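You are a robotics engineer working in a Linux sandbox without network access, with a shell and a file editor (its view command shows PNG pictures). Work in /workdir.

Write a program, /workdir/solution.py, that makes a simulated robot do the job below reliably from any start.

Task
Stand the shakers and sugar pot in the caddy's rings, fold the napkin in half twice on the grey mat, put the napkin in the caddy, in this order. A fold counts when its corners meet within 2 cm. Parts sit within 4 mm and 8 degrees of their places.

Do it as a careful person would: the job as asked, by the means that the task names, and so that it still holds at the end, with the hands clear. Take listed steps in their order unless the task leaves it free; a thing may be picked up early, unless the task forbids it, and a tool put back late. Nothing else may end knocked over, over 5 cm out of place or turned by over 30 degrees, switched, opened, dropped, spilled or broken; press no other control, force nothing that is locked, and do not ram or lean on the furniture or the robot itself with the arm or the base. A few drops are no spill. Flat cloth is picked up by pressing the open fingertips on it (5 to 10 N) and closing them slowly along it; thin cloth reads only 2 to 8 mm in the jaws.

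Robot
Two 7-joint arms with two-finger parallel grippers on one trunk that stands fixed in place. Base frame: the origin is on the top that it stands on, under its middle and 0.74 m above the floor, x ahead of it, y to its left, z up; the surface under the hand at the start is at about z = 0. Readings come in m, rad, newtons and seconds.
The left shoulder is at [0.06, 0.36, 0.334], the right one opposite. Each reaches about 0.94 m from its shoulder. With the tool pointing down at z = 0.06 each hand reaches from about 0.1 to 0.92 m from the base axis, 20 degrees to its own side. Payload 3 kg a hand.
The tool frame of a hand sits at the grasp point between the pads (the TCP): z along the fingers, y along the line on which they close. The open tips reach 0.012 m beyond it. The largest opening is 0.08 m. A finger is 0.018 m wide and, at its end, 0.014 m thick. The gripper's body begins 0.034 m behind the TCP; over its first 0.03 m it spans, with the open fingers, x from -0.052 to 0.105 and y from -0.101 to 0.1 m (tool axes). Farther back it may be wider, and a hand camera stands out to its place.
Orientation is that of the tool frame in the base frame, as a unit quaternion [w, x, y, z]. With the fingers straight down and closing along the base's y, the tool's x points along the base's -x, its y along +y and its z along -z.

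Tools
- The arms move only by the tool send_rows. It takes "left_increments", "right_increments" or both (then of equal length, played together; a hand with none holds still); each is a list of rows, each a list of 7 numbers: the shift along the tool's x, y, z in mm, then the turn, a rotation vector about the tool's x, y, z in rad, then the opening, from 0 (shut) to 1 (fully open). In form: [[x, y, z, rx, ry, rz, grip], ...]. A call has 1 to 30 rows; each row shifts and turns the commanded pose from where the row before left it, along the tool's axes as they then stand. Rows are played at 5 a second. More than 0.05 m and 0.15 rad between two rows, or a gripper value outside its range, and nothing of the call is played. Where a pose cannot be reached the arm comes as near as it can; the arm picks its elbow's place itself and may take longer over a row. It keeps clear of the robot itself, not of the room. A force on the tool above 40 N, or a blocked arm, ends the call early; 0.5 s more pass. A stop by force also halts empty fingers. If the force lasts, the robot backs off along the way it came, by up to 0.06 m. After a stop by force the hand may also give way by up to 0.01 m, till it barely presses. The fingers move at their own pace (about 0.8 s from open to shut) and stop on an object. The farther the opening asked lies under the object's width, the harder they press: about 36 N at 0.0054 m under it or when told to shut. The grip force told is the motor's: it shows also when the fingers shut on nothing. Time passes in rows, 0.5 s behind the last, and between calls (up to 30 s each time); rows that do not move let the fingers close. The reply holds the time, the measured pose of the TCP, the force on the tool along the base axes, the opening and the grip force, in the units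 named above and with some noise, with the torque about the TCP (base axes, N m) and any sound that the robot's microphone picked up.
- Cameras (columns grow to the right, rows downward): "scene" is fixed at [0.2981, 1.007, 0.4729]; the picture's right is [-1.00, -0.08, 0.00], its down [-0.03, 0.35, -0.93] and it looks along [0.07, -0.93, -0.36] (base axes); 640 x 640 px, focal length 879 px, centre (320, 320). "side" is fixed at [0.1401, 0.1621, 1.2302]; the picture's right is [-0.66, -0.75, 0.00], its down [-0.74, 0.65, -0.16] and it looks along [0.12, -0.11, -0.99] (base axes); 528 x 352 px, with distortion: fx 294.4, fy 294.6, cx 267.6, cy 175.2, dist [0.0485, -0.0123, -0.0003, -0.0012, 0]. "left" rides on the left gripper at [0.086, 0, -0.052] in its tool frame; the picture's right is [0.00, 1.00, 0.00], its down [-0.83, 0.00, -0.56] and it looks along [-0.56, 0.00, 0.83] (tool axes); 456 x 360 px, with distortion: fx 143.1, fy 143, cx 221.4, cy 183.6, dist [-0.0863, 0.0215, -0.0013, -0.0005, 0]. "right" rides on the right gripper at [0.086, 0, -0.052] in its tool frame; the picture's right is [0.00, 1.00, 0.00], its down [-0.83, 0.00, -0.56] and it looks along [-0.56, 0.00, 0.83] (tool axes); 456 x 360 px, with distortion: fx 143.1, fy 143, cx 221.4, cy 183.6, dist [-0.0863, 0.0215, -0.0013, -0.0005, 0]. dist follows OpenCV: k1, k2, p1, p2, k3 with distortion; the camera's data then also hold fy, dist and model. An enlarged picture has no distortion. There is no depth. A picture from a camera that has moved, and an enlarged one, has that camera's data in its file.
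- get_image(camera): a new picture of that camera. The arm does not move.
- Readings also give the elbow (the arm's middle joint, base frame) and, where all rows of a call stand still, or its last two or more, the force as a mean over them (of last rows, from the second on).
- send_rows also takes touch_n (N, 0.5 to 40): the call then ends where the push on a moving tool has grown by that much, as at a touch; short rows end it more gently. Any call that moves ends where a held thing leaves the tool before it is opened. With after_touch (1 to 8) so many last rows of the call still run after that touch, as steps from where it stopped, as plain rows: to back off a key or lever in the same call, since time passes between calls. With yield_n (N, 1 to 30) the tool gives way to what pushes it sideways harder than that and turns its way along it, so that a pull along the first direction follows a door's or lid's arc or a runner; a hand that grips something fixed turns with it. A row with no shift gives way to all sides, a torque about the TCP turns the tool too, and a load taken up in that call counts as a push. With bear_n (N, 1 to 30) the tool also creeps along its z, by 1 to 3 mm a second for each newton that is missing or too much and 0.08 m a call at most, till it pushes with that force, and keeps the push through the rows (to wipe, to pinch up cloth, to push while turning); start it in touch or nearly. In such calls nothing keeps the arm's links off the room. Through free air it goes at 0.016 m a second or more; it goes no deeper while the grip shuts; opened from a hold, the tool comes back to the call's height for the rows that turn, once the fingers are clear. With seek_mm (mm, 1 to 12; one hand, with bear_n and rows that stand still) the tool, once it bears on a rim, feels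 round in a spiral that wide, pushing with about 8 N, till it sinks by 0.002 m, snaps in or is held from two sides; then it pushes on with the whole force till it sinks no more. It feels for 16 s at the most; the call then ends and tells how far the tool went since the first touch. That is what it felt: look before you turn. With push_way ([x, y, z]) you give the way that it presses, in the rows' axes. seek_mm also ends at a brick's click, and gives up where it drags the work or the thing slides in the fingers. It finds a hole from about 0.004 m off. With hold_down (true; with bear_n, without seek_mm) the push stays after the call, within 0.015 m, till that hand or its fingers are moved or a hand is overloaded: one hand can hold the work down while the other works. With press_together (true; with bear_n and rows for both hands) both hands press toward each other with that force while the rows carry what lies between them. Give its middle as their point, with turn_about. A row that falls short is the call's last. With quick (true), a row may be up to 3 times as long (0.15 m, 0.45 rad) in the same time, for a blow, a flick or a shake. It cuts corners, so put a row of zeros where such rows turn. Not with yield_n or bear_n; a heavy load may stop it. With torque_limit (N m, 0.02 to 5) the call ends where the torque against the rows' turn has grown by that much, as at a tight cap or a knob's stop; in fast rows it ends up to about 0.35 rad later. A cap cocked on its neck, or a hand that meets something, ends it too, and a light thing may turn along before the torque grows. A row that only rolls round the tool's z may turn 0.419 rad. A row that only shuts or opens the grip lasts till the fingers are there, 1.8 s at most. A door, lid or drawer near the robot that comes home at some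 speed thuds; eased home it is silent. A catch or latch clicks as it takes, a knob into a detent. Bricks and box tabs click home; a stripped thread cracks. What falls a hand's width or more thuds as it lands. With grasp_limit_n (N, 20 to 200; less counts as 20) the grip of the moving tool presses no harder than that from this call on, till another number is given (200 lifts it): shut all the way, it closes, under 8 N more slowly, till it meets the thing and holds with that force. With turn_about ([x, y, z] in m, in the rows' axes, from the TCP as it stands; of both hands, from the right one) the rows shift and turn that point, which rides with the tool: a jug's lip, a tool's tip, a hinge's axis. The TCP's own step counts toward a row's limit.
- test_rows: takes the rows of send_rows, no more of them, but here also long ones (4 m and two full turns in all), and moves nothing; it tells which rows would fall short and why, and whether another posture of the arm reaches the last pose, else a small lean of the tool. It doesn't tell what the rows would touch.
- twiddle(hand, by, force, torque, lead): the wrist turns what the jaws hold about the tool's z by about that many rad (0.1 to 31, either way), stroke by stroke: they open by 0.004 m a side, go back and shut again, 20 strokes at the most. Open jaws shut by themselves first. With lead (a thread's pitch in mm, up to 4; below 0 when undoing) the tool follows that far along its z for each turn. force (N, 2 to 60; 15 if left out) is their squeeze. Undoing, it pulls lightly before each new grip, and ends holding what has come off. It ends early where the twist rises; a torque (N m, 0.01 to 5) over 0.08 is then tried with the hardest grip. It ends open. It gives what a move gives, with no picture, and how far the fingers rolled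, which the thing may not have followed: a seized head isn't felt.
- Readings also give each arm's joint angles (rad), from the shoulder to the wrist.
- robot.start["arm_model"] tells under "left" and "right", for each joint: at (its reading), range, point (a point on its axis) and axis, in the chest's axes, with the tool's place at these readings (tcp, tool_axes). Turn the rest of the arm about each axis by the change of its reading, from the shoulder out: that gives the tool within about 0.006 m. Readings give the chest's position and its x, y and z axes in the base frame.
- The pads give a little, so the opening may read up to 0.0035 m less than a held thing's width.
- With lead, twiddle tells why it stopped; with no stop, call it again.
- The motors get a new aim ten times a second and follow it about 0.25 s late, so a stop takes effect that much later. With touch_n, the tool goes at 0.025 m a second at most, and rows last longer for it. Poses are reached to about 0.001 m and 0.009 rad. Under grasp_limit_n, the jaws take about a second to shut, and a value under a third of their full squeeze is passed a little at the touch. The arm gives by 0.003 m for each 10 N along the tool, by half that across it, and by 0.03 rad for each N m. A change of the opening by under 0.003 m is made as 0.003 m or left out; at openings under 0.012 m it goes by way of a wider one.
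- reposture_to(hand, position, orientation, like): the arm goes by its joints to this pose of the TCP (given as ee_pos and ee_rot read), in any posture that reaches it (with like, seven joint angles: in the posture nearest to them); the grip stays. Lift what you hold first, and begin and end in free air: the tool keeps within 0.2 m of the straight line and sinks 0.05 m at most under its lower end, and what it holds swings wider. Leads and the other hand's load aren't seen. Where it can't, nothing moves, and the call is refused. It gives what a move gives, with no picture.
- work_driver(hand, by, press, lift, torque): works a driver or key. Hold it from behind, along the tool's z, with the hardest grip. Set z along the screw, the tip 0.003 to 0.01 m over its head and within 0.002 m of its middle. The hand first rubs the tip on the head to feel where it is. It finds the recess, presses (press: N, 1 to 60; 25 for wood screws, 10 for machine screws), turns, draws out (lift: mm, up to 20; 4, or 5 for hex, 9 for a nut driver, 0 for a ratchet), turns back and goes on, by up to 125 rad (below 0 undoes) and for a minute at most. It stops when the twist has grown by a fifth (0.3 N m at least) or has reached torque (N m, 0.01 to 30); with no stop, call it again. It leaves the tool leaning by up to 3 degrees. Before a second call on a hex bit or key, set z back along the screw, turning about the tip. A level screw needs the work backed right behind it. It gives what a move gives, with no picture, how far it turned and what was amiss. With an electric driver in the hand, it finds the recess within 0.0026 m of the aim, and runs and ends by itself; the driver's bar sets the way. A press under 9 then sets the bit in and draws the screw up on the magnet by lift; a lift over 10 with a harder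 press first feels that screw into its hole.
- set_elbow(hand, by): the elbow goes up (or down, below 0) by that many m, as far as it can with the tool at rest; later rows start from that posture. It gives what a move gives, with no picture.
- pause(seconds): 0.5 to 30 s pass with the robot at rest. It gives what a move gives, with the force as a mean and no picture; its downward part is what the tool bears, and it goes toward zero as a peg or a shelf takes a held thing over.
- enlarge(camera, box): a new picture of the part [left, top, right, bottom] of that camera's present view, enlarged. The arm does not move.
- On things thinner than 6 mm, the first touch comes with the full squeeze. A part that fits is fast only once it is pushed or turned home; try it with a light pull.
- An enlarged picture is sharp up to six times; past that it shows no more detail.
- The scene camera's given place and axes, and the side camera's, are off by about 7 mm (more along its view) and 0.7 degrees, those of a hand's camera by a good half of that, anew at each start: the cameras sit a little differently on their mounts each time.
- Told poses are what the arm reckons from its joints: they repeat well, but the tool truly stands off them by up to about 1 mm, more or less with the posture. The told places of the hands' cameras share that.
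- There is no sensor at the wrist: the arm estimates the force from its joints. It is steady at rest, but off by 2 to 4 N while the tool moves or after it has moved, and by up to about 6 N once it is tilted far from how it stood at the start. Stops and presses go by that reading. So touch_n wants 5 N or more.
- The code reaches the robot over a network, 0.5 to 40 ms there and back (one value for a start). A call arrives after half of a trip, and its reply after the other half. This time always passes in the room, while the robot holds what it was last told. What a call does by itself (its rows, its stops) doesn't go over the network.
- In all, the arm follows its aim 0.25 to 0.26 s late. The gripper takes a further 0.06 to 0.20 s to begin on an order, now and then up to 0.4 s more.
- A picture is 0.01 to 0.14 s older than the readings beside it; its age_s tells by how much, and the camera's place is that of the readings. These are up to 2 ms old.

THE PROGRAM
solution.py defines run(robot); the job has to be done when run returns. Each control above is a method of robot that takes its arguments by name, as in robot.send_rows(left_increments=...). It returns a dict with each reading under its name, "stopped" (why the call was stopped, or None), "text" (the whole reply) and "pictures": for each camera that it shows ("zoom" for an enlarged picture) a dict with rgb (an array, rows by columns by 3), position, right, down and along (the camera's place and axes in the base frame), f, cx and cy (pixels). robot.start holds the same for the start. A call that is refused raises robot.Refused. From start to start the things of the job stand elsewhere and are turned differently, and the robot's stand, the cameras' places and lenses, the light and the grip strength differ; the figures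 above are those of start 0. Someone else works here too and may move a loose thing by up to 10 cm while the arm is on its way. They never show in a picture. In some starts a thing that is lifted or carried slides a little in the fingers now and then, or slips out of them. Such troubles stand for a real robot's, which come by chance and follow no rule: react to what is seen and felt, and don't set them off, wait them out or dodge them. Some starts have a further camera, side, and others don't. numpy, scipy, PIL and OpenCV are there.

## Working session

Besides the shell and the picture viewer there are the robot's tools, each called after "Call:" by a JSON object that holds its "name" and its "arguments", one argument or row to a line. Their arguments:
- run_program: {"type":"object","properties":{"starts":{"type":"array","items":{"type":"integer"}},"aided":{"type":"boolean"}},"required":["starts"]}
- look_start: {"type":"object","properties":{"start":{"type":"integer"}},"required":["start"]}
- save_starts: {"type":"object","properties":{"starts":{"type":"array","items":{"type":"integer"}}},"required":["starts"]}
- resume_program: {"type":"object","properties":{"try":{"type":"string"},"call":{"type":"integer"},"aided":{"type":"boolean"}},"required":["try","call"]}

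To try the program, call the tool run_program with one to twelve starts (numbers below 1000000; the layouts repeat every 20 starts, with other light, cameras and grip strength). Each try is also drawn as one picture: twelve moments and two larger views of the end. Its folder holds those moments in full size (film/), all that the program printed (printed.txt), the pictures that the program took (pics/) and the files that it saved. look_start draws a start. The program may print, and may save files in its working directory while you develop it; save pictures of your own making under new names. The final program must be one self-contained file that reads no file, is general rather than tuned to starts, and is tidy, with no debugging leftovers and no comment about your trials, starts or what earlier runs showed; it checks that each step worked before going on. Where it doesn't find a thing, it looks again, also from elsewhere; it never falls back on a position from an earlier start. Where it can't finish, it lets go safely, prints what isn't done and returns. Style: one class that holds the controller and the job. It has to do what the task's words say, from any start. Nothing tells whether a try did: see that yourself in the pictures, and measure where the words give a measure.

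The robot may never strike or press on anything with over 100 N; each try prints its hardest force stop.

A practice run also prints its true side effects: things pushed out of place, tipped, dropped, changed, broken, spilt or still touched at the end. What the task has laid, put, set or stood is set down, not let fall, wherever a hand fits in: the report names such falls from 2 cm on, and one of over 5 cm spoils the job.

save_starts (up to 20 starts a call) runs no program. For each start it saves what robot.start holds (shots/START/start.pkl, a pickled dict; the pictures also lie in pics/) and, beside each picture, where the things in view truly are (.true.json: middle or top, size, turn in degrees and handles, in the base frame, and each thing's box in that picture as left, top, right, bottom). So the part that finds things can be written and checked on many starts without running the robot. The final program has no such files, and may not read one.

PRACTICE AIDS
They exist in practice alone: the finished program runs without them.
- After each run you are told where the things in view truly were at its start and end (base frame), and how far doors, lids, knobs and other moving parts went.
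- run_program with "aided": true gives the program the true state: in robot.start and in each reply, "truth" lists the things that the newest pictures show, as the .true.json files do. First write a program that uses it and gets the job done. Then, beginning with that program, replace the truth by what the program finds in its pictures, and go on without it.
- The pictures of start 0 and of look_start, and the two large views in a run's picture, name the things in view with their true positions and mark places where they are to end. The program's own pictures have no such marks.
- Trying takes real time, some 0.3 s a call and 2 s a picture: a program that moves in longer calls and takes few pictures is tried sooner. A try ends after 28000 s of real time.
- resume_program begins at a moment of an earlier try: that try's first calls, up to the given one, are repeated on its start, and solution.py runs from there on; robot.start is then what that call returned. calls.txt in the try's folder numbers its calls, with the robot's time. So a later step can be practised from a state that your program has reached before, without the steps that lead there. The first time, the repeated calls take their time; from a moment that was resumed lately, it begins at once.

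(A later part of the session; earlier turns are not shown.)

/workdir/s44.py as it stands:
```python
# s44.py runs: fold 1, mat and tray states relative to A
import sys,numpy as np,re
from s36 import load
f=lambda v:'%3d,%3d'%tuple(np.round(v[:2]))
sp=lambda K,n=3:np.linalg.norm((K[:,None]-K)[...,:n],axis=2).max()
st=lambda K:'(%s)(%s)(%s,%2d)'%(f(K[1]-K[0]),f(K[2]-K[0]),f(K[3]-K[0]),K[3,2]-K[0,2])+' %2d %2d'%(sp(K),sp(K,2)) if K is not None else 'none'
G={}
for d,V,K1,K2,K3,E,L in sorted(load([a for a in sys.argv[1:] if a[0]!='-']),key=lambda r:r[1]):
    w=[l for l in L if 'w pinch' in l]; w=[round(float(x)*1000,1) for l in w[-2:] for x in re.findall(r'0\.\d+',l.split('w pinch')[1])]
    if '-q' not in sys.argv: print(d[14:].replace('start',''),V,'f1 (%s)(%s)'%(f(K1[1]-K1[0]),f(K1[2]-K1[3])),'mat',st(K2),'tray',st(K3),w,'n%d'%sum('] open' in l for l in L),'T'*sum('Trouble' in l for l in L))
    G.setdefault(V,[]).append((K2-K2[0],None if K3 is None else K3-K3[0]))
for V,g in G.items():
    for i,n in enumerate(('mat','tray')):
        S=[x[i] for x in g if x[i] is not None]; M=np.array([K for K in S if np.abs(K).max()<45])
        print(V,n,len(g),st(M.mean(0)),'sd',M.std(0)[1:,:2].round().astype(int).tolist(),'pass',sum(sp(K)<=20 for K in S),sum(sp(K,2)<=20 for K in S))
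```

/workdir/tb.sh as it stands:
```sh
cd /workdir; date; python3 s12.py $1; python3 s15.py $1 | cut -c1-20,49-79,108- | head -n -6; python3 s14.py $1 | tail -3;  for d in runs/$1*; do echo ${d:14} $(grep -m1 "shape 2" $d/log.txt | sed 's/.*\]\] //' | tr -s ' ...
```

Call:
{"name": "run_program", "arguments": {
  "starts": [300,301,302,303,304,305,306,307,308,309,311,333],
  "aided": true
}}

```text
start 300: the program ran to its end; ended at 273 s after 133 calls; force stops 0; side effects: none; picture: runs/154_start300/film.png
truly, at the start (base frame, m): shaker middle [0.137, 0.21, 0.037], turned 102.0 degrees; shaker middle [0.464, 0.287, 0.037], turned 108.0 degrees; sugar pot middle [0.249, 0.315, 0.037], turned 91.0 degrees; napkin middle [0.276, 0.108, 0.014], its own corners [[0.219, 0.187, 0.001], [0.19, 0.031, 0.001], [0.351, 0.022, 0.001], [0.353, 0.205, 0.001]], 30% lying open; grey mat top [0.4, -0.285, 0.0], turned 90.0 degrees; caddy top [0.575, 0.125, 0.005], turned 90.0 degrees; caddy middle [0.544, 0.125, 0.013], turned 90.0 degrees
truly, at the end (base frame, m): shaker middle [0.137, 0.21, 0.037], turned 102.0 degrees; shaker middle [0.464, 0.287, 0.037], turned 108.0 degrees; sugar pot middle [0.249, 0.315, 0.037], turned 91.0 degrees; napkin middle [0.579, 0.132, 0.012], its own corners [[0.516, 0.03, 0.009], [0.517, 0.044, 0.007], [0.511, 0.038, 0.011], [0.522, 0.037, 0.014]], 24% lying open; grey mat top [0.4, -0.285, 0.0], turned 90.0 degrees; caddy top [0.575, 0.125, 0.005], turned 90.0 degrees; caddy middle [0.544, 0.125, 0.013], turned 90.0 degrees

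start 301: the program ran to its end; ended at 275 s after 133 calls; force stops 0; side effects: none; picture: runs/154_start301/film.png
truly, at the start (base frame, m): shaker middle [0.232, 0.28, 0.037], turned 112.0 degrees; shaker middle [0.421, 0.312, 0.037], turned 122.0 degrees; sugar pot middle [0.34, 0.346, 0.037], turned 117.0 degrees; napkin middle [0.276, 0.108, 0.014], its own corners [[0.219, 0.187, 0.001], [0.19, 0.031, 0.001], [0.351, 0.022, 0.001], [0.353, 0.205, 0.001]], 30% lying open; grey mat top [0.4, -0.285, 0.0], turned 90.0 degrees; caddy top [0.575, 0.125, 0.005], turned 90.0 degrees; caddy middle [0.544, 0.125, 0.013], turned 90.0 degrees
truly, at the end (base frame, m): shaker middle [0.232, 0.28, 0.037], turned 112.0 degrees; shaker middle [0.421, 0.312, 0.037], turned 122.0 degrees; sugar pot middle [0.34, 0.346, 0.037], turned 117.0 degrees; napkin middle [0.577, 0.138, 0.01], its own corners [[0.511, 0.043, 0.007], [0.511, 0.053, 0.007], [0.511, 0.04, 0.01], [0.521, 0.044, 0.01]], 26% lying open; grey mat top [0.4, -0.285, 0.0], turned 90.0 degrees; caddy top [0.575, 0.125, 0.005], turned 90.0 degrees; caddy middle [0.544, 0.125, 0.013], turned 90.0 degrees

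start 302: the program ran to its end; ended at 315 s after 147 calls; force stops 0; side effects: none; picture: runs/154_start302/film.png
truly, at the start (base frame, m): shaker middle [0.093, 0.122, 0.037], turned 121.0 degrees; shaker middle [0.362, 0.235, 0.037], turned 91.0 degrees; sugar pot middle [0.284, 0.255, 0.037], turned 125.0 degrees; napkin middle [0.276, 0.108, 0.014], its own corners [[0.219, 0.187, 0.001], [0.19, 0.031, 0.001], [0.351, 0.022, 0.001], [0.353, 0.205, 0.001]], 30% lying open; grey mat top [0.4, -0.285, 0.0], turned 90.0 degrees; caddy top [0.575, 0.125, 0.005], turned 90.0 degrees; caddy middle [0.544, 0.125, 0.013], turned 90.0 degrees
truly, at the end (base frame, m): shaker middle [0.093, 0.122, 0.037], turned 121.0 degrees; shaker middle [0.362, 0.235, 0.037], turned 91.0 degrees; sugar pot middle [0.284, 0.255, 0.037], turned 125.0 degrees; napkin middle [0.577, 0.139, 0.011], its own corners [[0.518, 0.038, 0.007], [0.521, 0.053, 0.007], [0.509, 0.039, 0.008], [0.519, 0.045, 0.014]], 26% lying open; grey mat top [0.4, -0.285, 0.0], turned 90.0 degrees; caddy top [0.575, 0.125, 0.005], turned 90.0 degrees; caddy middle [0.544, 0.125, 0.013], turned 90.0 degrees

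start 303: the program ran to its end; ended at 277 s after 134 calls; force stops 1, the hardest at 40 N; side effects: none; picture: runs/154_start303/film.png
truly, at the start (base frame, m): shaker middle [0.132, 0.166, 0.037], turned 78.0 degrees; shaker middle [0.346, 0.255, 0.037], turned 122.0 degrees; sugar pot middle [0.369, 0.358, 0.037], turned 122.0 degrees; napkin middle [0.276, 0.108, 0.014], its own corners [[0.219, 0.187, 0.001], [0.19, 0.031, 0.001], [0.351, 0.022, 0.001], [0.353, 0.205, 0.001]], 30% lying open; grey mat top [0.4, -0.285, 0.0], turned 90.0 degrees; caddy top [0.575, 0.125, 0.005], turned 90.0 degrees; caddy middle [0.544, 0.125, 0.013], turned 90.0 degrees
truly, at the end (base frame, m): shaker middle [0.132, 0.166, 0.037], turned 78.0 degrees; shaker middle [0.346, 0.255, 0.037], turned 122.0 degrees; sugar pot middle [0.369, 0.358, 0.037], turned 122.0 degrees; napkin middle [0.577, 0.136, 0.011], its own corners [[0.511, 0.038, 0.008], [0.51, 0.049, 0.008], [0.511, 0.039, 0.012], [0.52, 0.045, 0.011]], 25% lying open; grey mat top [0.4, -0.285, 0.0], turned 90.0 degrees; caddy top [0.575, 0.125, 0.005], turned 90.0 degrees; caddy middle [0.544, 0.125, 0.013], turned 90.0 degrees

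start 304: the program ran to its end; ended at 300 s after 140 calls; force stops 0; side effects: none; picture: runs/154_start304/film.png
truly, at the start (base frame, m): shaker middle [0.144, 0.21, 0.037], turned 123.0 degrees; shaker middle [0.272, 0.238, 0.037], turned 83.0 degrees; sugar pot middle [0.324, 0.335, 0.037], turned 128.0 degrees; napkin middle [0.276, 0.108, 0.014], its own corners [[0.219, 0.187, 0.001], [0.19, 0.031, 0.001], [0.351, 0.022, 0.001], [0.353, 0.205, 0.001]], 30% lying open; grey mat top [0.4, -0.285, 0.0], turned 90.0 degrees; caddy top [0.575, 0.125, 0.005], turned 90.0 degrees; caddy middle [0.544, 0.125, 0.013], turned 90.0 degrees
truly, at the end (base frame, m): shaker middle [0.144, 0.21, 0.037], turned 123.0 degrees; shaker middle [0.272, 0.238, 0.037], turned 83.0 degrees; sugar pot middle [0.324, 0.335, 0.037], turned 128.0 degrees; napkin middle [0.578, 0.14, 0.011], its own corners [[0.506, 0.048, 0.008], [0.507, 0.059, 0.007], [0.495, 0.056, 0.01], [0.504, 0.058, 0.014]], 25% lying open; grey mat top [0.4, -0.285, 0.0], turned 90.0 degrees; caddy top [0.575, 0.125, 0.005], turned 90.0 degrees; caddy middle [0.544, 0.125, 0.013], turned 90.0 degrees

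start 305: the program ran to its end; ended at 427 s after 206 calls; force stops 0; side effects: none; picture: runs/154_start305/film.png
truly, at the start (base frame, m): shaker middle [0.239, 0.242, 0.037], turned 112.0 degrees; shaker middle [0.349, 0.246, 0.037], turned 105.0 degrees; sugar pot middle [0.331, 0.344, 0.037], turned 70.0 degrees; napkin middle [0.276, 0.108, 0.014], its own corners [[0.219, 0.187, 0.001], [0.19, 0.031, 0.001], [0.351, 0.022, 0.001], [0.353, 0.205, 0.001]], 30% lying open; grey mat top [0.4, -0.285, 0.0], turned 90.0 degrees; caddy top [0.575, 0.125, 0.005], turned 90.0 degrees; caddy middle [0.544, 0.125, 0.013], turned 90.0 degrees
truly, at the end (base frame, m): shaker middle [0.239, 0.242, 0.037], turned 112.0 degrees; shaker middle [0.349, 0.246, 0.037], turned 105.0 degrees; sugar pot middle [0.331, 0.344, 0.037], turned 70.0 degrees; napkin middle [0.588, 0.131, 0.014], its own corners [[0.511, 0.026, 0.01], [0.52, 0.033, 0.006], [0.612, 0.214, 0.01], [0.511, 0.032, 0.01]], 24% lying open; grey mat top [0.4, -0.285, 0.0], turned 90.0 degrees; caddy top [0.575, 0.125, 0.005], turned 90.0 degrees; caddy middle [0.544, 0.125, 0.013], turned 90.0 degrees

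start 306: the program ran to its end; ended at 328 s after 143 calls; force stops 0; side effects: none; picture: runs/154_start306/film.png
truly, at the start (base frame, m): shaker middle [0.125, 0.162, 0.037], turned 93.0 degrees; shaker middle [0.314, 0.233, 0.037], turned 103.0 degrees; sugar pot middle [0.402, 0.348, 0.037], turned 111.0 degrees; napkin middle [0.276, 0.108, 0.014], its own corners [[0.219, 0.187, 0.001], [0.19, 0.031, 0.001], [0.351, 0.022, 0.001], [0.353, 0.205, 0.001]], 30% lying open; grey mat top [0.4, -0.285, 0.0], turned 90.0 degrees; caddy top [0.575, 0.125, 0.005], turned 90.0 degrees; caddy middle [0.544, 0.125, 0.013], turned 90.0 degrees
truly, at the end (base frame, m): shaker middle [0.125, 0.162, 0.037], turned 93.0 degrees; shaker middle [0.314, 0.233, 0.037], turned 103.0 degrees; sugar pot middle [0.402, 0.348, 0.037], turned 111.0 degrees; napkin middle [0.571, 0.131, 0.011], its own corners [[0.51, 0.034, 0.013], [0.51, 0.048, 0.006], [0.482, 0.049, 0.008], [0.491, 0.042, 0.007]], 27% lying open; grey mat top [0.4, -0.285, 0.0], turned 90.0 degrees; caddy top [0.575, 0.125, 0.005], turned 90.0 degrees; caddy middle [0.544, 0.125, 0.013], turned 90.0 degrees

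start 307: the program ran to its end; ended at 271 s after 132 calls; force stops 0; side effects: none; picture: runs/154_start307/film.png
truly, at the start (base frame, m): shaker middle [0.125, 0.198, 0.037], turned 65.0 degrees; shaker middle [0.418, 0.291, 0.037], turned 123.0 degrees; sugar pot middle [0.285, 0.267, 0.037], turned 100.0 degrees; napkin middle [0.276, 0.108, 0.014], its own corners [[0.219, 0.187, 0.001], [0.19, 0.031, 0.001], [0.351, 0.022, 0.001], [0.353, 0.205, 0.001]], 30% lying open; grey mat top [0.4, -0.285, 0.0], turned 90.0 degrees; caddy top [0.575, 0.125, 0.005], turned 90.0 degrees; caddy middle [0.544, 0.125, 0.013], turned 90.0 degrees
truly, at the end (base frame, m): shaker middle [0.125, 0.198, 0.037], turned 65.0 degrees; shaker middle [0.418, 0.291, 0.037], turned 123.0 degrees; sugar pot middle [0.285, 0.267, 0.037], turned 100.0 degrees; napkin middle [0.577, 0.131, 0.011], its own corners [[0.509, 0.031, 0.009], [0.51, 0.048, 0.007], [0.504, 0.041, 0.009], [0.513, 0.04, 0.014]], 25% lying open; grey mat top [0.4, -0.285, 0.0], turned 90.0 degrees; caddy top [0.575, 0.125, 0.005], turned 90.0 degrees; caddy middle [0.544, 0.125, 0.013], turned 90.0 degrees

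start 308: the program ran to its end; ended at 274 s after 133 calls; force stops 0; side effects: none; picture: runs/154_start308/film.png
truly, at the start (base frame, m): shaker middle [0.129, 0.158, 0.037], turned 82.0 degrees; shaker middle [0.293, 0.255, 0.037], turned 126.0 degrees; sugar pot middle [0.411, 0.356, 0.037], turned 107.0 degrees; napkin middle [0.276, 0.108, 0.014], its own corners [[0.219, 0.187, 0.001], [0.19, 0.031, 0.001], [0.351, 0.022, 0.001], [0.353, 0.205, 0.001]], 30% lying open; grey mat top [0.4, -0.285, 0.0], turned 90.0 degrees; caddy top [0.575, 0.125, 0.005], turned 90.0 degrees; caddy middle [0.544, 0.125, 0.013], turned 90.0 degrees
truly, at the end (base frame, m): shaker middle [0.129, 0.158, 0.037], turned 82.0 degrees; shaker middle [0.293, 0.255, 0.037], turned 126.0 degrees; sugar pot middle [0.411, 0.356, 0.037], turned 107.0 degrees; napkin middle [0.578, 0.131, 0.012], its own corners [[0.513, 0.033, 0.008], [0.512, 0.05, 0.007], [0.503, 0.04, 0.01], [0.512, 0.041, 0.012]], 25% lying open; grey mat top [0.4, -0.285, 0.0], turned 90.0 degrees; caddy top [0.575, 0.125, 0.005], turned 90.0 degrees; caddy middle [0.544, 0.125, 0.013], turned 90.0 degrees

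start 309: the program ran to its end; ended at 606 s after 289 calls; force stops 11, the hardest at 44 N; side effects: none; picture: runs/154_start309/film.png
truly, at the start (base frame, m): shaker middle [0.17, 0.244, 0.037], turned 77.0 degrees; shaker middle [0.234, 0.257, 0.037], turned 87.0 degrees; sugar pot middle [0.266, 0.326, 0.037], turned 115.0 degrees; napkin middle [0.276, 0.108, 0.014], its own corners [[0.219, 0.187, 0.001], [0.19, 0.031, 0.001], [0.351, 0.022, 0.001], [0.353, 0.205, 0.001]], 30% lying open; caddy top [0.575, 0.125, 0.005], turned 90.0 degrees; caddy middle [0.544, 0.125, 0.013], turned 90.0 degrees
truly, at the end (base frame, m): shaker middle [0.17, 0.244, 0.037], turned 77.0 degrees; shaker middle [0.234, 0.257, 0.037], turned 87.0 degrees; sugar pot middle [0.266, 0.326, 0.037], turned 115.0 degrees; napkin middle [0.58, 0.312, 0.029], its own corners [[0.688, 0.346, 0.044], [0.634, 0.284, 0.006], [0.574, 0.351, 0.057], [0.557, 0.293, 0.039]], 18% lying open; grey mat top [0.4, -0.285, 0.0], turned 90.0 degrees; caddy top [0.568, 0.308, 0.005], turned 93.0 degrees; caddy middle [0.537, 0.306, 0.013], turned 93.0 degrees; pink t-shirt middle [0.287, -0.716, 0.033], its own corners (two of the hem, then the upper outer ends) [[0.271, -0.763, 0.001], [0.274, -0.698, 0.001], [0.27, -0.63, 0.001], [0.326, -0.78, 0.001]], the middle of its top edge [0.284, -0.672, 0.04], 18% lying open; folded purple t-shirt middle [0.541, -0.694, 0.052], turned -90.0 degrees; folded purple t-shirt middle [0.547, -0.7, 0.031], turned -89.0 degrees; folded purple t-shirt middle [0.55, -0.695, 0.01], turned -91.0 degrees
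EXC RuntimeError: the napkin isn't folded and in the caddy

start 311: the program ran to its end; ended at 273 s after 132 calls; force stops 0; side effects: none; picture: runs/154_start311/film.png
truly, at the start (base frame, m): shaker middle [0.244, 0.311, 0.037], turned 69.0 degrees; shaker middle [0.311, 0.247, 0.037], turned 105.0 degrees; sugar pot middle [0.321, 0.332, 0.037], turned 118.0 degrees; napkin middle [0.276, 0.108, 0.014], its own corners [[0.219, 0.187, 0.001], [0.19, 0.031, 0.001], [0.351, 0.022, 0.001], [0.353, 0.205, 0.001]], 30% lying open; grey mat top [0.4, -0.285, 0.0], turned 90.0 degrees; caddy top [0.575, 0.125, 0.005], turned 90.0 degrees; caddy middle [0.544, 0.125, 0.013], turned 90.0 degrees
truly, at the end (base frame, m): shaker middle [0.244, 0.311, 0.037], turned 69.0 degrees; shaker middle [0.311, 0.247, 0.037], turned 105.0 degrees; sugar pot middle [0.321, 0.332, 0.037], turned 118.0 degrees; napkin middle [0.572, 0.138, 0.011], its own corners [[0.494, 0.05, 0.007], [0.494, 0.062, 0.007], [0.491, 0.052, 0.008], [0.503, 0.057, 0.017]], 25% lying open; grey mat top [0.4, -0.285, 0.0], turned 90.0 degrees; caddy top [0.575, 0.125, 0.005], turned 90.0 degrees; caddy middle [0.544, 0.125, 0.013], turned 90.0 degrees

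start 333: the program ran to its end; ended at 202 s after 97 calls; force stops 0; side effects: none; picture: runs/154_start333/film.png
truly, at the start (base frame, m): shaker middle [0.132, 0.218, 0.037], turned 95.0 degrees; shaker middle [0.311, 0.205, 0.037], turned 75.0 degrees; sugar pot middle [0.24, 0.234, 0.037], turned 127.0 degrees; napkin middle [0.226, 0.058, 0.014], its own corners [[0.169, 0.137, 0.001], [0.14, -0.019, 0.001], [0.301, -0.028, 0.001], [0.303, 0.155, 0.001]], 30% lying open; grey mat top [0.35, -0.335, 0.0], turned 90.0 degrees; caddy top [0.525, 0.075, 0.005], turned 90.0 degrees; caddy middle [0.494, 0.075, 0.013], turned 90.0 degrees
truly, at the end (base frame, m): shaker middle [0.132, 0.218, 0.037], turned 95.0 degrees; shaker middle [0.311, 0.205, 0.037], turned 75.0 degrees; sugar pot middle [0.24, 0.234, 0.037], turned 127.0 degrees; napkin middle [0.434, -0.223, 0.002], its own corners [[0.258, -0.391, 0.01], [0.266, -0.063, 0.001], [0.603, -0.057, 0.001], [0.596, -0.381, 0.013]], 97% lying open; grey mat top [0.35, -0.335, 0.0], turned 90.0 degrees; caddy top [0.525, 0.075, 0.005], turned 90.0 degrees; folded purple t-shirt middle [0.491, -0.744, 0.052], turned -90.0 degrees; folded purple t-shirt middle [0.497, -0.75, 0.031], turned -89.0 degrees; pink t-shirt middle [0.237, -0.766, 0.033], its own corners (two of the hem, then the upper outer ends) [[0.221, -0.813, 0.001], [0.224, -0.748, 0.001], [0.22, -0.68, 0.001], [0.276, -0.83, 0.001]], the middle of its top edge [0.234, -0.722, 0.04], 18% lying open; folded purple t-shirt middle [0.5, -0.745, 0.01], turned -91.0 degrees
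EXC RuntimeError: the napkin isn't folded and in the caddy
```

```bash
cd /workdir; python3 s44.py 154; for s in 305 309; do echo "== $s"; grep -vE "pic |KEEP|tcp|press|w aim" runs/154_start$s/log.txt | sed 's/np.float64//g' | cut -c1-210 | sed -n '8,75p'; done
```

```text
154_300 0 f1 (  4,  6)(  1, -6) mat (  3,  9)( -4,  4)( 11,  4,12) 16 15 tray (  1, 14)( -5,  8)(  6,  7, 5) 14 14 [8.9, 3.2, 3.2] n28 
154_302 0 f1 (  4,  4)(  2, -3) mat (  3,  8)(-14,  4)(  7,  1, 8) 21 21 tray (  3, 15)( -9,  1)(  1,  7, 7) 18 18 [10.9, 3.6, 3.3] n31 
154_304 0 f1 (  4,  4)(  1, -6) mat (  4,  6)( -4, -3)(  8, -1, 9) 14 12 tray (  1, 11)(-11,  8)( -2, 10, 6) 13 13 [10.6, 3.8, 3.8] n30 
154_306 0 f1 (  3,  5)( -2,-10) mat (  1,  9)( -5,  2)(  7,  6,12) 15 12 tray (  0, 14)(-28, 15)(-19,  8,-6) 32 31 [8.4, 3.4, 4.2] n30 
154_308 0 f1 (  3,  7)(  0, -6) mat (  2, 11)( -8,  5)(  3,  6,10) 13 11 tray ( -1, 17)(-10,  7)( -1,  8, 4) 17 17 [8.8, 3.5, 3.5] n28 
154_301 1 f1 (  3,  5)( -1, -6) mat (  1,  9)( -3,  2)(  7,  4, 3) 10 10 tray (  0, 10)(  0, -3)( 10,  1, 3) 13 13 [10.6, 4.0, 3.0] n28 
154_303 1 f1 (  4,  4)( -2, -8) mat (  2,  8)(  0,  1)( 11,  3, 2) 11 11 tray ( -1, 11)(  0,  1)(  9,  7, 3) 11 11 [9.9, 3.5, 3.5] n28 T
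154_305 1 f1 ( -5, -9)( -9, -6) mat ( -3,-25)( -2,-27)(102,182, 5) 233 233 tray ( -9, -7)( -9, -1)( 92,181, 4) 213 213 [2.2, 9.6, 3.2] n43 T
154_307 1 f1 (  4,  4)(  0, -4) mat (  3,  8)( -2,  1)( 11,  2, 9) 14 13 tray (  1, 17)( -5, 10)(  4,  9, 5) 17 17 [8.0, 3.2, 3.8] n28 
154_309 1 f1 (  2,  4)( -2, -7) mat (  3,  9)(  1,189)(-21,200, 3) 201 201 tray (-12,  1)(-64, 96)(-135,103,13) 170 169 [9.1, 6.2] n54 TTTTTTTTTTTTTTTTTTTTTT
154_311 1 f1 (  4,  5)(  1, -6) mat (  2,  8)(  0,  0)( 14,  7,12) 19 15 tray (  0, 12)( -3,  2)(  9,  7,10) 15 13 [6.7, 3.8, 3.2] n28 
0 mat 5 (  3,  9)( -7,  2)(  7,  3,10) 15 14 sd [[1, 2], [4, 3], [3, 3]] pass 4 4
0 tray 5 (  1, 14)(-13,  8)( -3,  8, 3) 15 14 sd [[1, 2], [8, 4], [8, 1]] pass 4 4
1 mat 6 (  2,  8)( -1,  1)( 11,  4, 6) 13 12 sd [[1, 0], [1, 1], [2, 2]] pass 4 4
1 tray 6 (  0, 12)( -2,  2)(  8,  6, 5) 12 12 sd [[1, 3], [2, 5], [2, 3]] pass 4 4
== 305
[42 79s] w pinch [0.0022, 0.0028]
[44 83s]    >> swing stopped in row 1 (right hand): the force on the tool changed by as much as was asked; the commanded pose now lies on the row's line, as far along as the tool got
[44 83s] w span [ 0.31   -0.0008] [[0.8, 1.6, 1.6], [-4.5, -0.4, -0.9]]
[47 89s] K laid [[274, -349, 5], [305, -44, 1], [638, -57, 1], [585, -352, 26]] open 0.92 top 0.026 gaps [307, 301, 312, 333, 467, 417]
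[53 105s] K seen0 [[278, -372, 13], [306, -45, 1], [641, -60, 1], [605, -392, 1]] open 0.98 top 0.013 gaps [328, 334, 328, 335, 479, 458]
[53 105s] open 0.97 True True [([276, -377], (0.8)), ([603, -391], (0.78)), ([639, -64], (0.82)), ([306, -46], (0.8))]
[57 111s] aim left 0.0010000000000000217 -0.00099999999999998
[58 111s] aim right 0.0010000000000000217 0.0020000000000000226
[58 111s] K aimed [[278, -372, 13], [306, -45, 1], [641, -60, 1], [605, -392, 1]] open 0.98 top 0.013 gaps [328, 334, 328, 335, 479, 458]
[60 116s] w pinch [0.0022, 0.0022]
[61 116s] K held [[278, -373, 13], [314, -65, 12], [631, -79, 12], [605, -392, 1]] open 0.9 top 0.026 gaps [310, 314, 328, 317, 459, 438]
[63 120s] w free left [ 253. -259.] [(array([ 248., -288.]), (0.9))]
[64 120s] w free right [ 588. -261.] [(array([ 568., -272.]), 0.0)]
[64 120s] K mid [[247, -279, 13], [266, -76, 109], [582, -78, 105], [574, -276, 1]] open 0.6 top 0.121 gaps [225, 224, 327, 316, 401, 383]
[66 124s]    >> swing stopped in row 1 (left hand): the force on the tool changed by as much as was asked; the commanded pose now lies on the row's line, as far along as the tool got
[66 124s] w span [ 0.2656 -0.0018] [[2.0, 0.8, 0.4], [-3.5, 0.0, -0.1]]
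[69 130s] K laid [[242, -42, 1], [260, -331, 6], [588, -332, 5], [566, -44, 20]] open 0.92 top 0.02 gaps [290, 289, 325, 328, 451, 420]
[83 168s] K seen0 [[241, -45, 1], [260, -378, 6], [594, -371, 7], [567, -43, 20]] open 0.96 top 0.02 gaps [334, 329, 327, 334, 481, 455]
[83 168s] open 0.97 False True [([257, -380], (0.71)), ([593, -376], (0.7)), ([575, -38], (0.73)), ([241, -46], (0.81))]
[88 179s] w pinch [0.0024, 0.0024]
[90 184s]    >> swing stopped in row 1 (left hand): the force on the tool changed by as much as was asked; the commanded pose now lies on the row's line, as far along as the tool got
[90 184s] w span [ 0.3083 -0.0008] [[1.7, 0.0, 0.4], [-5.0, -0.4, -1.1]]
[93 189s] K laid [[269, -349, 5], [291, -43, 2], [629, -51, 1], [587, -351, 28]] open 0.94 top 0.028 gaps [307, 304, 319, 338, 467, 428]
[99 204s] K seen0 [[279, -374, 13], [292, -46, 2], [631, -52, 1], [607, -385, 1]] open 0.98 top 0.014 gaps [328, 334, 328, 339, 477, 463]
[99 204s] open 0.97 True True [([277, -378], (0.84)), ([602, -383], (0.71)), ([628, -57], (0.6)), ([290, -46], (0.75))]
[103 210s] aim left 0.0005000000000000213 -0.004499999999999983
[104 210s] aim right 0.002500000000000023 0.0030000000000000235
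[104 210s] K aimed [[279, -374, 13], [292, -46, 2], [631, -52, 1], [607, -385, 1]] open 0.98 top 0.014 gaps [328, 334, 328, 339, 477, 463]
[106 216s] w pinch [0.002, 0.002]
[107 216s] K held [[279, -374, 13], [300, -66, 13], [622, -71, 11], [607, -385, 1]] open 0.9 top 0.026 gaps [309, 315, 328, 322, 458, 443]
[109 219s] w free left [ 253. -259.] [(array([ 248., -286.]), (0.93))]
[110 219s] w free right [ 588. -261.] [(array([ 570., -272.]), 0.0)]
[110 219s] K mid [[247, -277, 13], [262, -77, 108], [583, -80, 105], [576, -277, 1]] open 0.6 top 0.122 gaps [222, 223, 329, 321, 400, 387]
[112 224s]    >> swing stopped in row 1 (right hand): the force on the tool changed by as much as was asked; the commanded pose now lies on the row's line, as far along as the tool got
[112 224s] w span [ 0.2627 -0.0009] [[2.3, 0.8, -0.9], [-4.6, -0.4, -0.9]]
[115 229s] K laid [[242, -43, 1], [258, -329, 5], [582, -332, 2], [572, -42, 11]] open 0.92 top 0.018 gaps [286, 290, 330, 324, 446, 425]
[128 266s] K seen0 [[241, -46, 1], [255, -377, 8], [588, -373, 7], [572, -43, 11]] open 0.97 top 0.014 gaps [331, 330, 331, 333, 477, 460]
[128 266s] open 0.97 True True [([252, -379], (0.68)), ([587, -375], (0.94)), ([574, -43], (0.86)), ([239, -47], (0.72))]
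[132 271s] aim left -0.00099999999999998 -0.002999999999999982
[133 271s] aim right 0.0020000000000000226 0.0005000000000000213
[133 271s] K aimed [[241, -46, 1], [255, -377, 8], [588, -373, 7], [572, -43, 11]] open 0.97 top 0.014 gaps [331, 330, 331, 333, 477, 460]
[135 277s] w pinch [0.0024, 0.002]
[136 277s] K held [[244, -74, 15], [255, -377, 7], [589, -373, 7], [562, -57, 15]] open 0.88 top 0.025 gaps [303, 317, 318, 334, 457, 444]
[138 280s] w free left [ 253. -259.] [(array([ 261., -281.]), (0.84))]
[139 280s] w free right [ 588. -261.] [(array([ 596., -282.]), (0.91))]
[139 280s] K mid [[252, -87, 106], [261, -277, 8], [596, -278, 7], [574, -73, 111]] open 0.61 top 0.122 gaps [214, 231, 322, 335, 406, 388]
[139 280s] w at [ 261. -281.] [ 596. -282.]
[142 286s] K laid [[252, -264, 5], [260, -281, 2], [596, -279, 5], [585, -239, 10]] open 0.47 top 0.02 gaps [19, 42, 334, 336, 344, 328]
[150 308s]    >> smooth_corner left hand out of reach, approached as far as the arm can: row 6 (row 6: the arm would meet the other arm; short by 0.008 m and 0.052 rad)
[150 308s] Trouble: an arm fell short of its aim
[154 320s] K seen1 [[256, -288, 13], [261, -279, 1], [595, -275, 3], [586, -281, 14]] open 0.49 top 0.017 gaps [16, 15, 330, 334, 339, 325]
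[154 320s] shape 1 [[252, -291], [595, -281], [610, -120], [257, -125]] [ 8. -6. 18. -1.] 0.958
[157 326s] aim left -0.00099999999999998 -0.0034999999999999823
[158 326s] aim right -0.00099999999999998 -0.004999999999999984
[158 326s] K aimed [[256, -288, 13], [261, -279, 1], [595, -275, 3], [586, -281, 14]] open 0.49 top 0.017 gaps [16, 15, 330, 334, 339, 325]
[160 332s] w pinch [0.0022, 0.0096]
[161 332s] K held [[257, -287, 13], [262, -278, 1], [574, -259, 11], [564, -271, 40]] open 0.45 top 0.04 gaps [16, 33, 309, 313, 318, 305]
[163 336s] K mid [[427, -318, 12], [432, -301, 1], [604, -110, 7], [563, -273, 142]] open 0.34 top 0.142 gaps [21, 216, 193, 257, 273, 194]
[163 336s] w at [ 431. -162.] [ 423. -315.]
[166 341s] K laid [[427, -321, 11], [432, -302, 1], [554, -133, 2], [455, -314, 40]] open 0.28 top 0.047 gaps [22, 210, 41, 208, 227, 47]
[168 343s] K let [[428, -324, 6], [432, -302, 1], [553, -127, 1], [430, -323, 7]] open 0.29 top 0.04 gaps [23, 231, 2, 213, 233, 22]
[171 349s] K smoothed [[431, -323, 2], [434, -299, 1], [538, -118, 6], [432, -322, 3]] open 0.29 top 0.042 gaps [24, 230, 2, 209, 231, 23]
[178 368s] K seen2 [[434, -323, 2], [437, -298, 1], [539, -116, 6], [435, -325, 4]] open 0.28 top 0.042 gaps [25, 233, 3, 209, 232, 27]
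[178 368s] tray [ 0.5074 -0.2108  0.2972  0.2058  0.1826] 0.44918684173462176 0.27813244528676623
[183 378s] aim4 [[-0.0, 5.0], [41.0, 13.0], [13.0, -1.0], [2.0, 3.0]]
[185 384s] w pinch [0.0032]
[186 384s] K held [[440, -337, 2], [444, -312, 1], [512, -150, 41], [442, -336, 3]] open 0.24 top 0.052 gaps [25, 202, 2, 180, 204, 24]
[188 388s] K before [[490, -199, 2], [499, -175, 1], [601, -44, 70], [491, -198, 3]] open 0.22 top 0.084 gaps [26, 201, 2, 180, 202, 24]
== 309
[41 80s] w pinch [0.0019, 0.0019]
[43 84s]    >> swing stopped in row 1 (left hand): the force on the tool changed by as much as was asked; the commanded pose now lies on the row's line, as far along as the tool got
[43 84s] w span [0.3054 0.0013] [[3.6, 0.0, 1.0], [-2.6, -0.3, -0.9]]
[46 90s] K laid [[274, -349, 4], [289, -44, 1], [622, -41, 1], [612, -339, 5]] open 0.93 top 0.018 gaps [305, 298, 338, 333, 465, 437]
[52 105s] K seen0 [[281, -375, 13], [289, -44, 1], [622, -41, 1], [616, -371, 11]] open 0.97 top 0.014 gaps [331, 330, 335, 333, 477, 463]
[52 105s] open 0.97 True True [([278, -380], (0.75)), ([617, -373], (0.84)), ([620, -41], (0.65)), ([287, -46], (0.82))]
[56 110s] aim left 2.0816681711721685e-17 -0.0014999999999999805
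[57 110s] aim right 2.0816681711721685e-17 -0.0004999999999999796
[57 110s] K aimed [[281, -375, 13], [289, -44, 1], [622, -41, 1], [616, -371, 11]] open 0.97 top 0.014 gaps [331, 330, 335, 333, 477, 463]
[59 115s] w pinch [0.0022, 0.0021]
[60 115s] K held [[281, -375, 13], [300, -61, 11], [612, -57, 13], [617, -371, 11]] open 0.91 top 0.025 gaps [315, 314, 336, 312, 459, 443]
[62 119s] w free left [ 252. -259.] [(array([ 248., -290.]), (0.89))]
[63 119s] w free right [ 587. -259.] [(array([ 586., -277.]), (0.77))]
[63 119s] K mid [[247, -279, 13], [266, -76, 107], [582, -78, 105], [585, -272, 11]] open 0.6 top 0.122 gaps [225, 216, 338, 316, 401, 387]
[63 119s] w at [ 251. -290.] [ 583. -277.]
[66 124s] K laid [[246, -301, 13], [257, -251, 5], [573, -235, 4], [583, -271, 11]] open 0.48 top 0.021 gaps [52, 38, 338, 316, 334, 327]
[81 168s] K seen1 [[250, -301, 12], [252, -297, 10], [580, -275, 14], [582, -268, 6]] open 0.52 top 0.02 gaps [5, 11, 334, 329, 331, 331]
[81 168s] shape 1 [[247, -304], [583, -278], [588, -109], [238, -138]] [ 2.  2. 17. -1.] 0.972
[84 173s] aim left 0.0010000000000000217 -0.007999999999999986
[85 173s] aim right -0.001999999999999981 -0.008499999999999987
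[85 173s] K aimed [[250, -301, 12], [252, -297, 10], [580, -275, 14], [582, -268, 6]] open 0.52 top 0.02 gaps [5, 11, 334, 329, 331, 331]
[87 179s] w pinch [0.0099, 0.003]
[88 179s] K held [[250, -300, 12], [252, -297, 10], [554, -277, 19], [550, -267, 12]] open 0.47 top 0.03 gaps [4, 13, 302, 303, 305, 300]
[90 184s] K mid [[415, -298, 12], [418, -294, 10], [568, -279, 121], [567, -268, 114]] open 0.3 top 0.133 gaps [5, 13, 185, 187, 189, 184]
[90 184s] w at [ 415. -143.] [ 415. -295.]
[93 189s] K laid [[420, -304, 4], [422, -297, 6], [457, -300, 17], [455, -290, 10]] open 0.25 top 0.028 gaps [8, 12, 38, 37, 39, 34]
[95 190s] K let [[418, -304, 3], [419, -297, 4], [420, -304, 15], [436, -291, 21]] open 0.26 top 0.064 gaps [7, 21, 29, 13, 12, 25]
[98 197s] K smoothed [[462, -269, 10], [465, -261, 7], [464, -80, 3], [443, -68, 11]] open 0.28 top 0.046 gaps [9, 25, 202, 181, 189, 194]
[105 216s] K seen2 [[464, -268, 9], [467, -259, 6], [465, -79, 3], [443, -68, 12]] open 0.28 top 0.049 gaps [10, 26, 201, 180, 189, 193]
[105 216s] tray [ 0.4549 -0.1298 -0.1205  0.1467  0.2648] 0.389548700686108 0.23400487594711344
[110 225s] aim4 [[8.0, -0.0], [18.0, -8.0], [10.0, 9.0], [17.0, 10.0]]
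[111 228s] STOP [([-1.0, 0.0, 3.0], [0.52, -0.017, 0.017], 0.0525, [0.27, 0.73, 0.4, 1.97, -0.54, 0.55, 1.06])]
[111 228s]    >> attempt stopped in row 11 (left hand): the force on the tool passed its limit at 40 N (the readings are from after the stop); the commanded pose is now the measured one
[111 228s] Trouble: stopped in row 11 (left hand): the force on the tool passed its limit at 40 N (the readings are from after the stop); the commanded pose is now the measured one
[112 229s] STOP [([1.0, 2.0, 0.0], [0.522, -0.021, 0.018], 0.0427, [0.26, 0.74, 0.4, 1.96, -0.53, 0.55, 1.05])]
[112 229s]    >> attempt stopped in row 2 (left hand): the force on the tool passed its limit at 40 N (the readings are from after the stop); the commanded pose is now the measured one
[112 229s] Trouble: stopped in row 2 (left hand): the force on the tool passed its limit at 40 N (the readings are from after the stop); the commanded pose is now the measured one
[114 232s] w pinch [0.0062]
[115 232s] K held [[475, -275, 9], [477, -267, 6], [469, -104, 3], [458, -86, 23]] open 0.22 top 0.057 gaps [9, 29, 190, 163, 171, 183]
[117 235s] K before [[468, -255, 9], [473, -248, 7], [534, -98, 15], [526, -102, 47]] open 0.21 top 0.088 gaps [9, 33, 168, 162, 170, 160]
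[120 242s] K laid [[546, -36, 9], [549, -28, 6], [562, 143, 8], [541, 155, 23]] open 0.22 top 0.065 gaps [9, 28, 192, 172, 180, 184]
[121 243s] STOP [([-0.0, -1.0, -5.0], [0.597, 0.185, 0.027], 0.0059, [-0.1, 0.65, 0.38, 2.1, -0.56, 0.49, 0.71])]
[121 243s]    >> carry stopped in row 2 (left hand): the force on the tool passed its limit at 40 N (the readings are from after the stop); the commanded pose is now the measured one
[121 243s] Trouble: stopped in row 2 (left hand): the force on the tool passed its limit at 40 N (the readings are from after the stop); the commanded pose is now the measured one
[126 253s] K seen2 [[544, -38, 9], [547, -29, 6], [560, 138, 5], [541, 155, 19]] open 0.23 top 0.056 gaps [10, 29, 193, 168, 177, 185]
[126 253s] tray [ 0.5428  0.1255 -0.1618  0.1463  0.21  ] 0.10714404245974338 0.1920687155561227
[130 262s] aim4 [[-51.0, 78.0], [-3.0, 29.0], [21.0, -1.0], [-27.0, -23.0]]
[131 266s] STOP [([-0.0, -3.0, 2.0], [0.598, 0.176, 0.018], 0.0261, [-0.11, 0.68, 0.4, 2.08, -0.56, 0.48, 0.17])]
[131 266s]    >> attempt stopped in row 19 (left hand): the force on the tool passed its limit at 40 N (the readings are from after the stop); the commanded pose is now the measured one
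[131 266s] Trouble: stopped in row 19 (left hand): the force on the tool passed its limit at 40 N (the readings are from after the stop); the commanded pose is now the measured one
[132 267s] STOP [([-0.0, -0.0, 2.0], [0.598, 0.176, 0.017], 0.0266, [-0.12, 0.68, 0.4, 2.08, -0.56, 0.48, 0.17])]
[132 267s]    >> attempt stopped in row 2 (left hand): the force on the tool passed its limit at 40 N (the readings are from after the stop); the commanded pose is now the measured one
[132 267s] Trouble: stopped in row 2 (left hand): the force on the tool passed its limit at 40 N (the readings are from after the stop); the commanded pose is now the measured one
[133 268s] STOP [([-2.0, -0.0, 3.0], [0.596, 0.175, 0.018], 0.0171, [-0.11, 0.68, 0.4, 2.09, -0.55, 0.48, 0.19])]
[133 268s]    >> attempt stopped in row 2 (left hand): the force on the tool passed its limit at 40 N (the readings are from after the stop); the commanded pose is now the measured one
[133 268s] Trouble: stopped in row 2 (left hand): the force on the tool passed its limit at 40 N (the readings are from after the stop); the commanded pose is now the measured one
[134 269s] w pinch [0.0163]
[135 269s] K held [[551, -35, 9], [553, -26, 6], [568, 135, 6], [553, 156, 14]] open 0.22 top 0.061 gaps [10, 27, 191, 162, 171, 182]
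[137 274s] K before [[462, -199, 9], [469, -194, 6], [564, -91, 18], [545, -85, 39]] open 0.19 top 0.091 gaps [9, 29, 144, 141, 149, 137]
[140 282s] K laid [[590, -17, 8], [590, -7, 6], [574, 143, 5], [548, 164, 13]] open 0.2 top 0.063 gaps [10, 34, 186, 151, 161, 176]
[146 296s] K seen2 [[595, -14, 9], [595, -5, 6], [584, 147, 10], [542, 167, 21]] open 0.24 top 0.058 gaps [9, 48, 189, 152, 161, 181]
[146 296s] tray [0.5602 0.1248 0.0526 0.1532 0.2076] 0.10178907922250681 0.20586375878715932
[150 304s] aim4 [[-80.0, 84.0], [-0.0, 24.0], [13.0, 4.0], [5.0, 9.0]]
[152 311s] w pinch [0.0077]
[153 311s] K held [[606, -15, 8], [606, -6, 6], [595, 138, 9], [546, 155, 10]] open 0.2 top 0.056 gaps [9, 52, 180, 144, 153, 172]
[155 316s] K before [[566, -237, 8], [568, -229, 6], [598, -99, 23], [552, -84, 38]] open 0.18 top 0.091 gaps [8, 51, 157, 134, 142, 149]
[158 324s] K laid [[604, -8, 8], [604, 0, 6], [598, 148, 13], [548, 167, 9]] open 0.2 top 0.058 gaps [8, 54, 184, 148, 156, 176]
[164 338s] K seen2 [[608, -4, 9], [608, 4, 6], [599, 147, 20], [547, 173, 28]] open 0.22 top 0.056 gaps [9, 59, 188, 144, 152, 181]
```

```bash
cd /workdir && grep -vE "pic |KEEP|tcp|press|w aim" runs/154_start333/log.txt | sed 's/np.float64//g' | cut -c1-230 | head -40
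```

```text
[0 0s] VAR 0
[21 37s] K seen0 [[169, 137, 1], [140, -19, 1], [301, -28, 1], [303, 155, 1]] open 0.3 top 0.043 gaps [159, 183, 135, 161, 211, 238]
[21 37s] open 0.29 False False [([141, -17], (0.55)), ([203, -47], (0.19)), ([332, -21], (0.5)), ([324, 92], (0.22)), ([302, 153], (0.74)), ([119, 132], (0.47))]
[28 52s] K seen0 [[234, -170, 6], [266, -491, 1], [528, -487, 1], [505, -172, 1]] open 0.8 top 0.03 gaps [323, 316, 271, 262, 432, 399]
[28 52s] open 0.79 False False [([266, -489], (0.86)), ([565, -476], (0.71)), ([505, -175], (0.67)), ([232, -168], (0.63))]
[36 69s] K seen0 [[214, -146, 3], [263, -483, 1], [516, -454, 1], [541, -133, 1]] open 0.89 top 0.025 gaps [341, 322, 327, 255, 431, 447]
[36 69s] open 0.87 False False [([262, -482], (0.86)), ([554, -445], (0.85)), ([541, -137], (0.8)), ([214, -145], (0.79))]
[41 80s] w pinch [0.0022, 0.0022]
[43 85s]    >> swing stopped in row 1 (right hand): the force on the tool changed by as much as was asked; the commanded pose now lies on the row's line, as far along as the tool got
[43 85s] w span [0.303  0.0006] [[1.6, -0.3, 0.8], [-4.4, -0.2, 0.0]]
[46 90s] K laid [[255, -350, 4], [266, -62, 1], [603, -57, 1], [595, -352, 4]] open 0.9 top 0.018 gaps [288, 295, 340, 337, 455, 439]
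[53 111s] K seen0 [[258, -391, 10], [266, -63, 1], [603, -57, 1], [596, -381, 13]] open 0.97 top 0.014 gaps [328, 324, 338, 337, 480, 458]
[53 111s] open 0.96 True True [([256, -392], (0.77)), ([595, -383], (0.79)), ([602, -59], (0.73)), ([266, -63], (0.85))]
[53 111s] Trouble: no corner of the napkin can be reached
[57 118s] K seen0 [[258, -391, 10], [266, -63, 1], [603, -57, 1], [596, -381, 13]] open 0.97 top 0.014 gaps [328, 324, 338, 337, 480, 458]
[57 118s] open 0.96 True True [([257, -392], (0.85)), ([595, -384], (0.86)), ([603, -59], (0.73)), ([266, -63], (0.83))]
[57 118s] Trouble: no corner of the napkin can be reached
[60 124s] K seen0 [[258, -391, 10], [266, -63, 1], [603, -57, 1], [596, -381, 13]] open 0.97 top 0.014 gaps [328, 324, 338, 337, 480, 458]
[60 124s] open 0.96 True True [([257, -392], (0.77)), ([595, -384], (0.81)), ([602, -59], (0.86)), ([267, -64], (0.89))]
[60 124s] Trouble: no corner of the napkin can be reached
[63 131s] K seen0 [[258, -391, 10], [266, -63, 1], [603, -57, 1], [596, -381, 13]] open 0.97 top 0.014 gaps [328, 324, 338, 337, 480, 458]
[63 131s] open 0.96 True True [([257, -392], (0.81)), ([596, -383], (0.79)), ([602, -58], (0.76)), ([266, -64], (0.8))]
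[63 131s] Trouble: no corner of the napkin can be reached
[66 137s] K seen0 [[258, -391, 10], [266, -63, 1], [603, -57, 1], [596, -381, 13]] open 0.97 top 0.014 gaps [328, 324, 338, 337, 480, 458]
[66 137s] open 0.96 True True [([257, -392], (0.77)), ([595, -384], (0.8)), ([600, -58], (0.81)), ([266, -64], (0.89))]
[66 137s] Trouble: no corner of the napkin can be reached
[69 143s] K seen0 [[258, -391, 10], [266, -63, 1], [603, -57, 1], [596, -381, 13]] open 0.97 top 0.014 gaps [328, 324, 338, 337, 480, 458]
[69 143s] open 0.96 True True [([257, -392], (0.86)), ([595, -384], (0.83)), ([602, -58], (0.74)), ([266, -64], (0.79))]
[69 143s] Trouble: no corner of the napkin can be reached
[72 149s] K seen0 [[258, -391, 10], [266, -63, 1], [603, -57, 1], [596, -381, 13]] open 0.97 top 0.014 gaps [328, 324, 338, 337, 480, 458]
[72 149s] open 0.96 True True [([257, -392], (0.78)), ([595, -383], (0.89)), ([601, -58], (0.86)), ([267, -64], (0.84))]
[72 149s] Trouble: no corner of the napkin can be reached
[75 155s] K seen0 [[258, -391, 10], [266, -63, 1], [603, -57, 1], [596, -381, 13]] open 0.97 top 0.014 gaps [328, 324, 338, 337, 480, 458]
[75 155s] open 0.96 True True [([257, -393], (0.8)), ([595, -384], (0.8)), ([602, -58], (0.67)), ([266, -63], (0.86))]
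[75 155s] Trouble: no corner of the napkin can be reached
[78 162s] K seen0 [[258, -391, 10], [266, -63, 1], [603, -57, 1], [596, -381, 13]] open 0.97 top 0.014 gaps [328, 324, 338, 337, 480, 458]
[78 162s] open 0.96 True True [([257, -392], (0.82)), ([595, -383], (0.76)), ([602, -58], (0.76)), ([266, -63], (0.85))]
[78 162s] Trouble: no corner of the napkin can be reached
[81 168s] K seen0 [[258, -391, 10], [266, -63, 1], [603, -57, 1], [596, -381, 13]] open 0.97 top 0.014 gaps [328, 324, 338, 337, 480, 458]
[81 168s] open 0.96 True True [([257, -392], (0.86)), ([596, -383], (0.85)), ([601, -58], (0.81)), ([266, -64], (0.86))]
```

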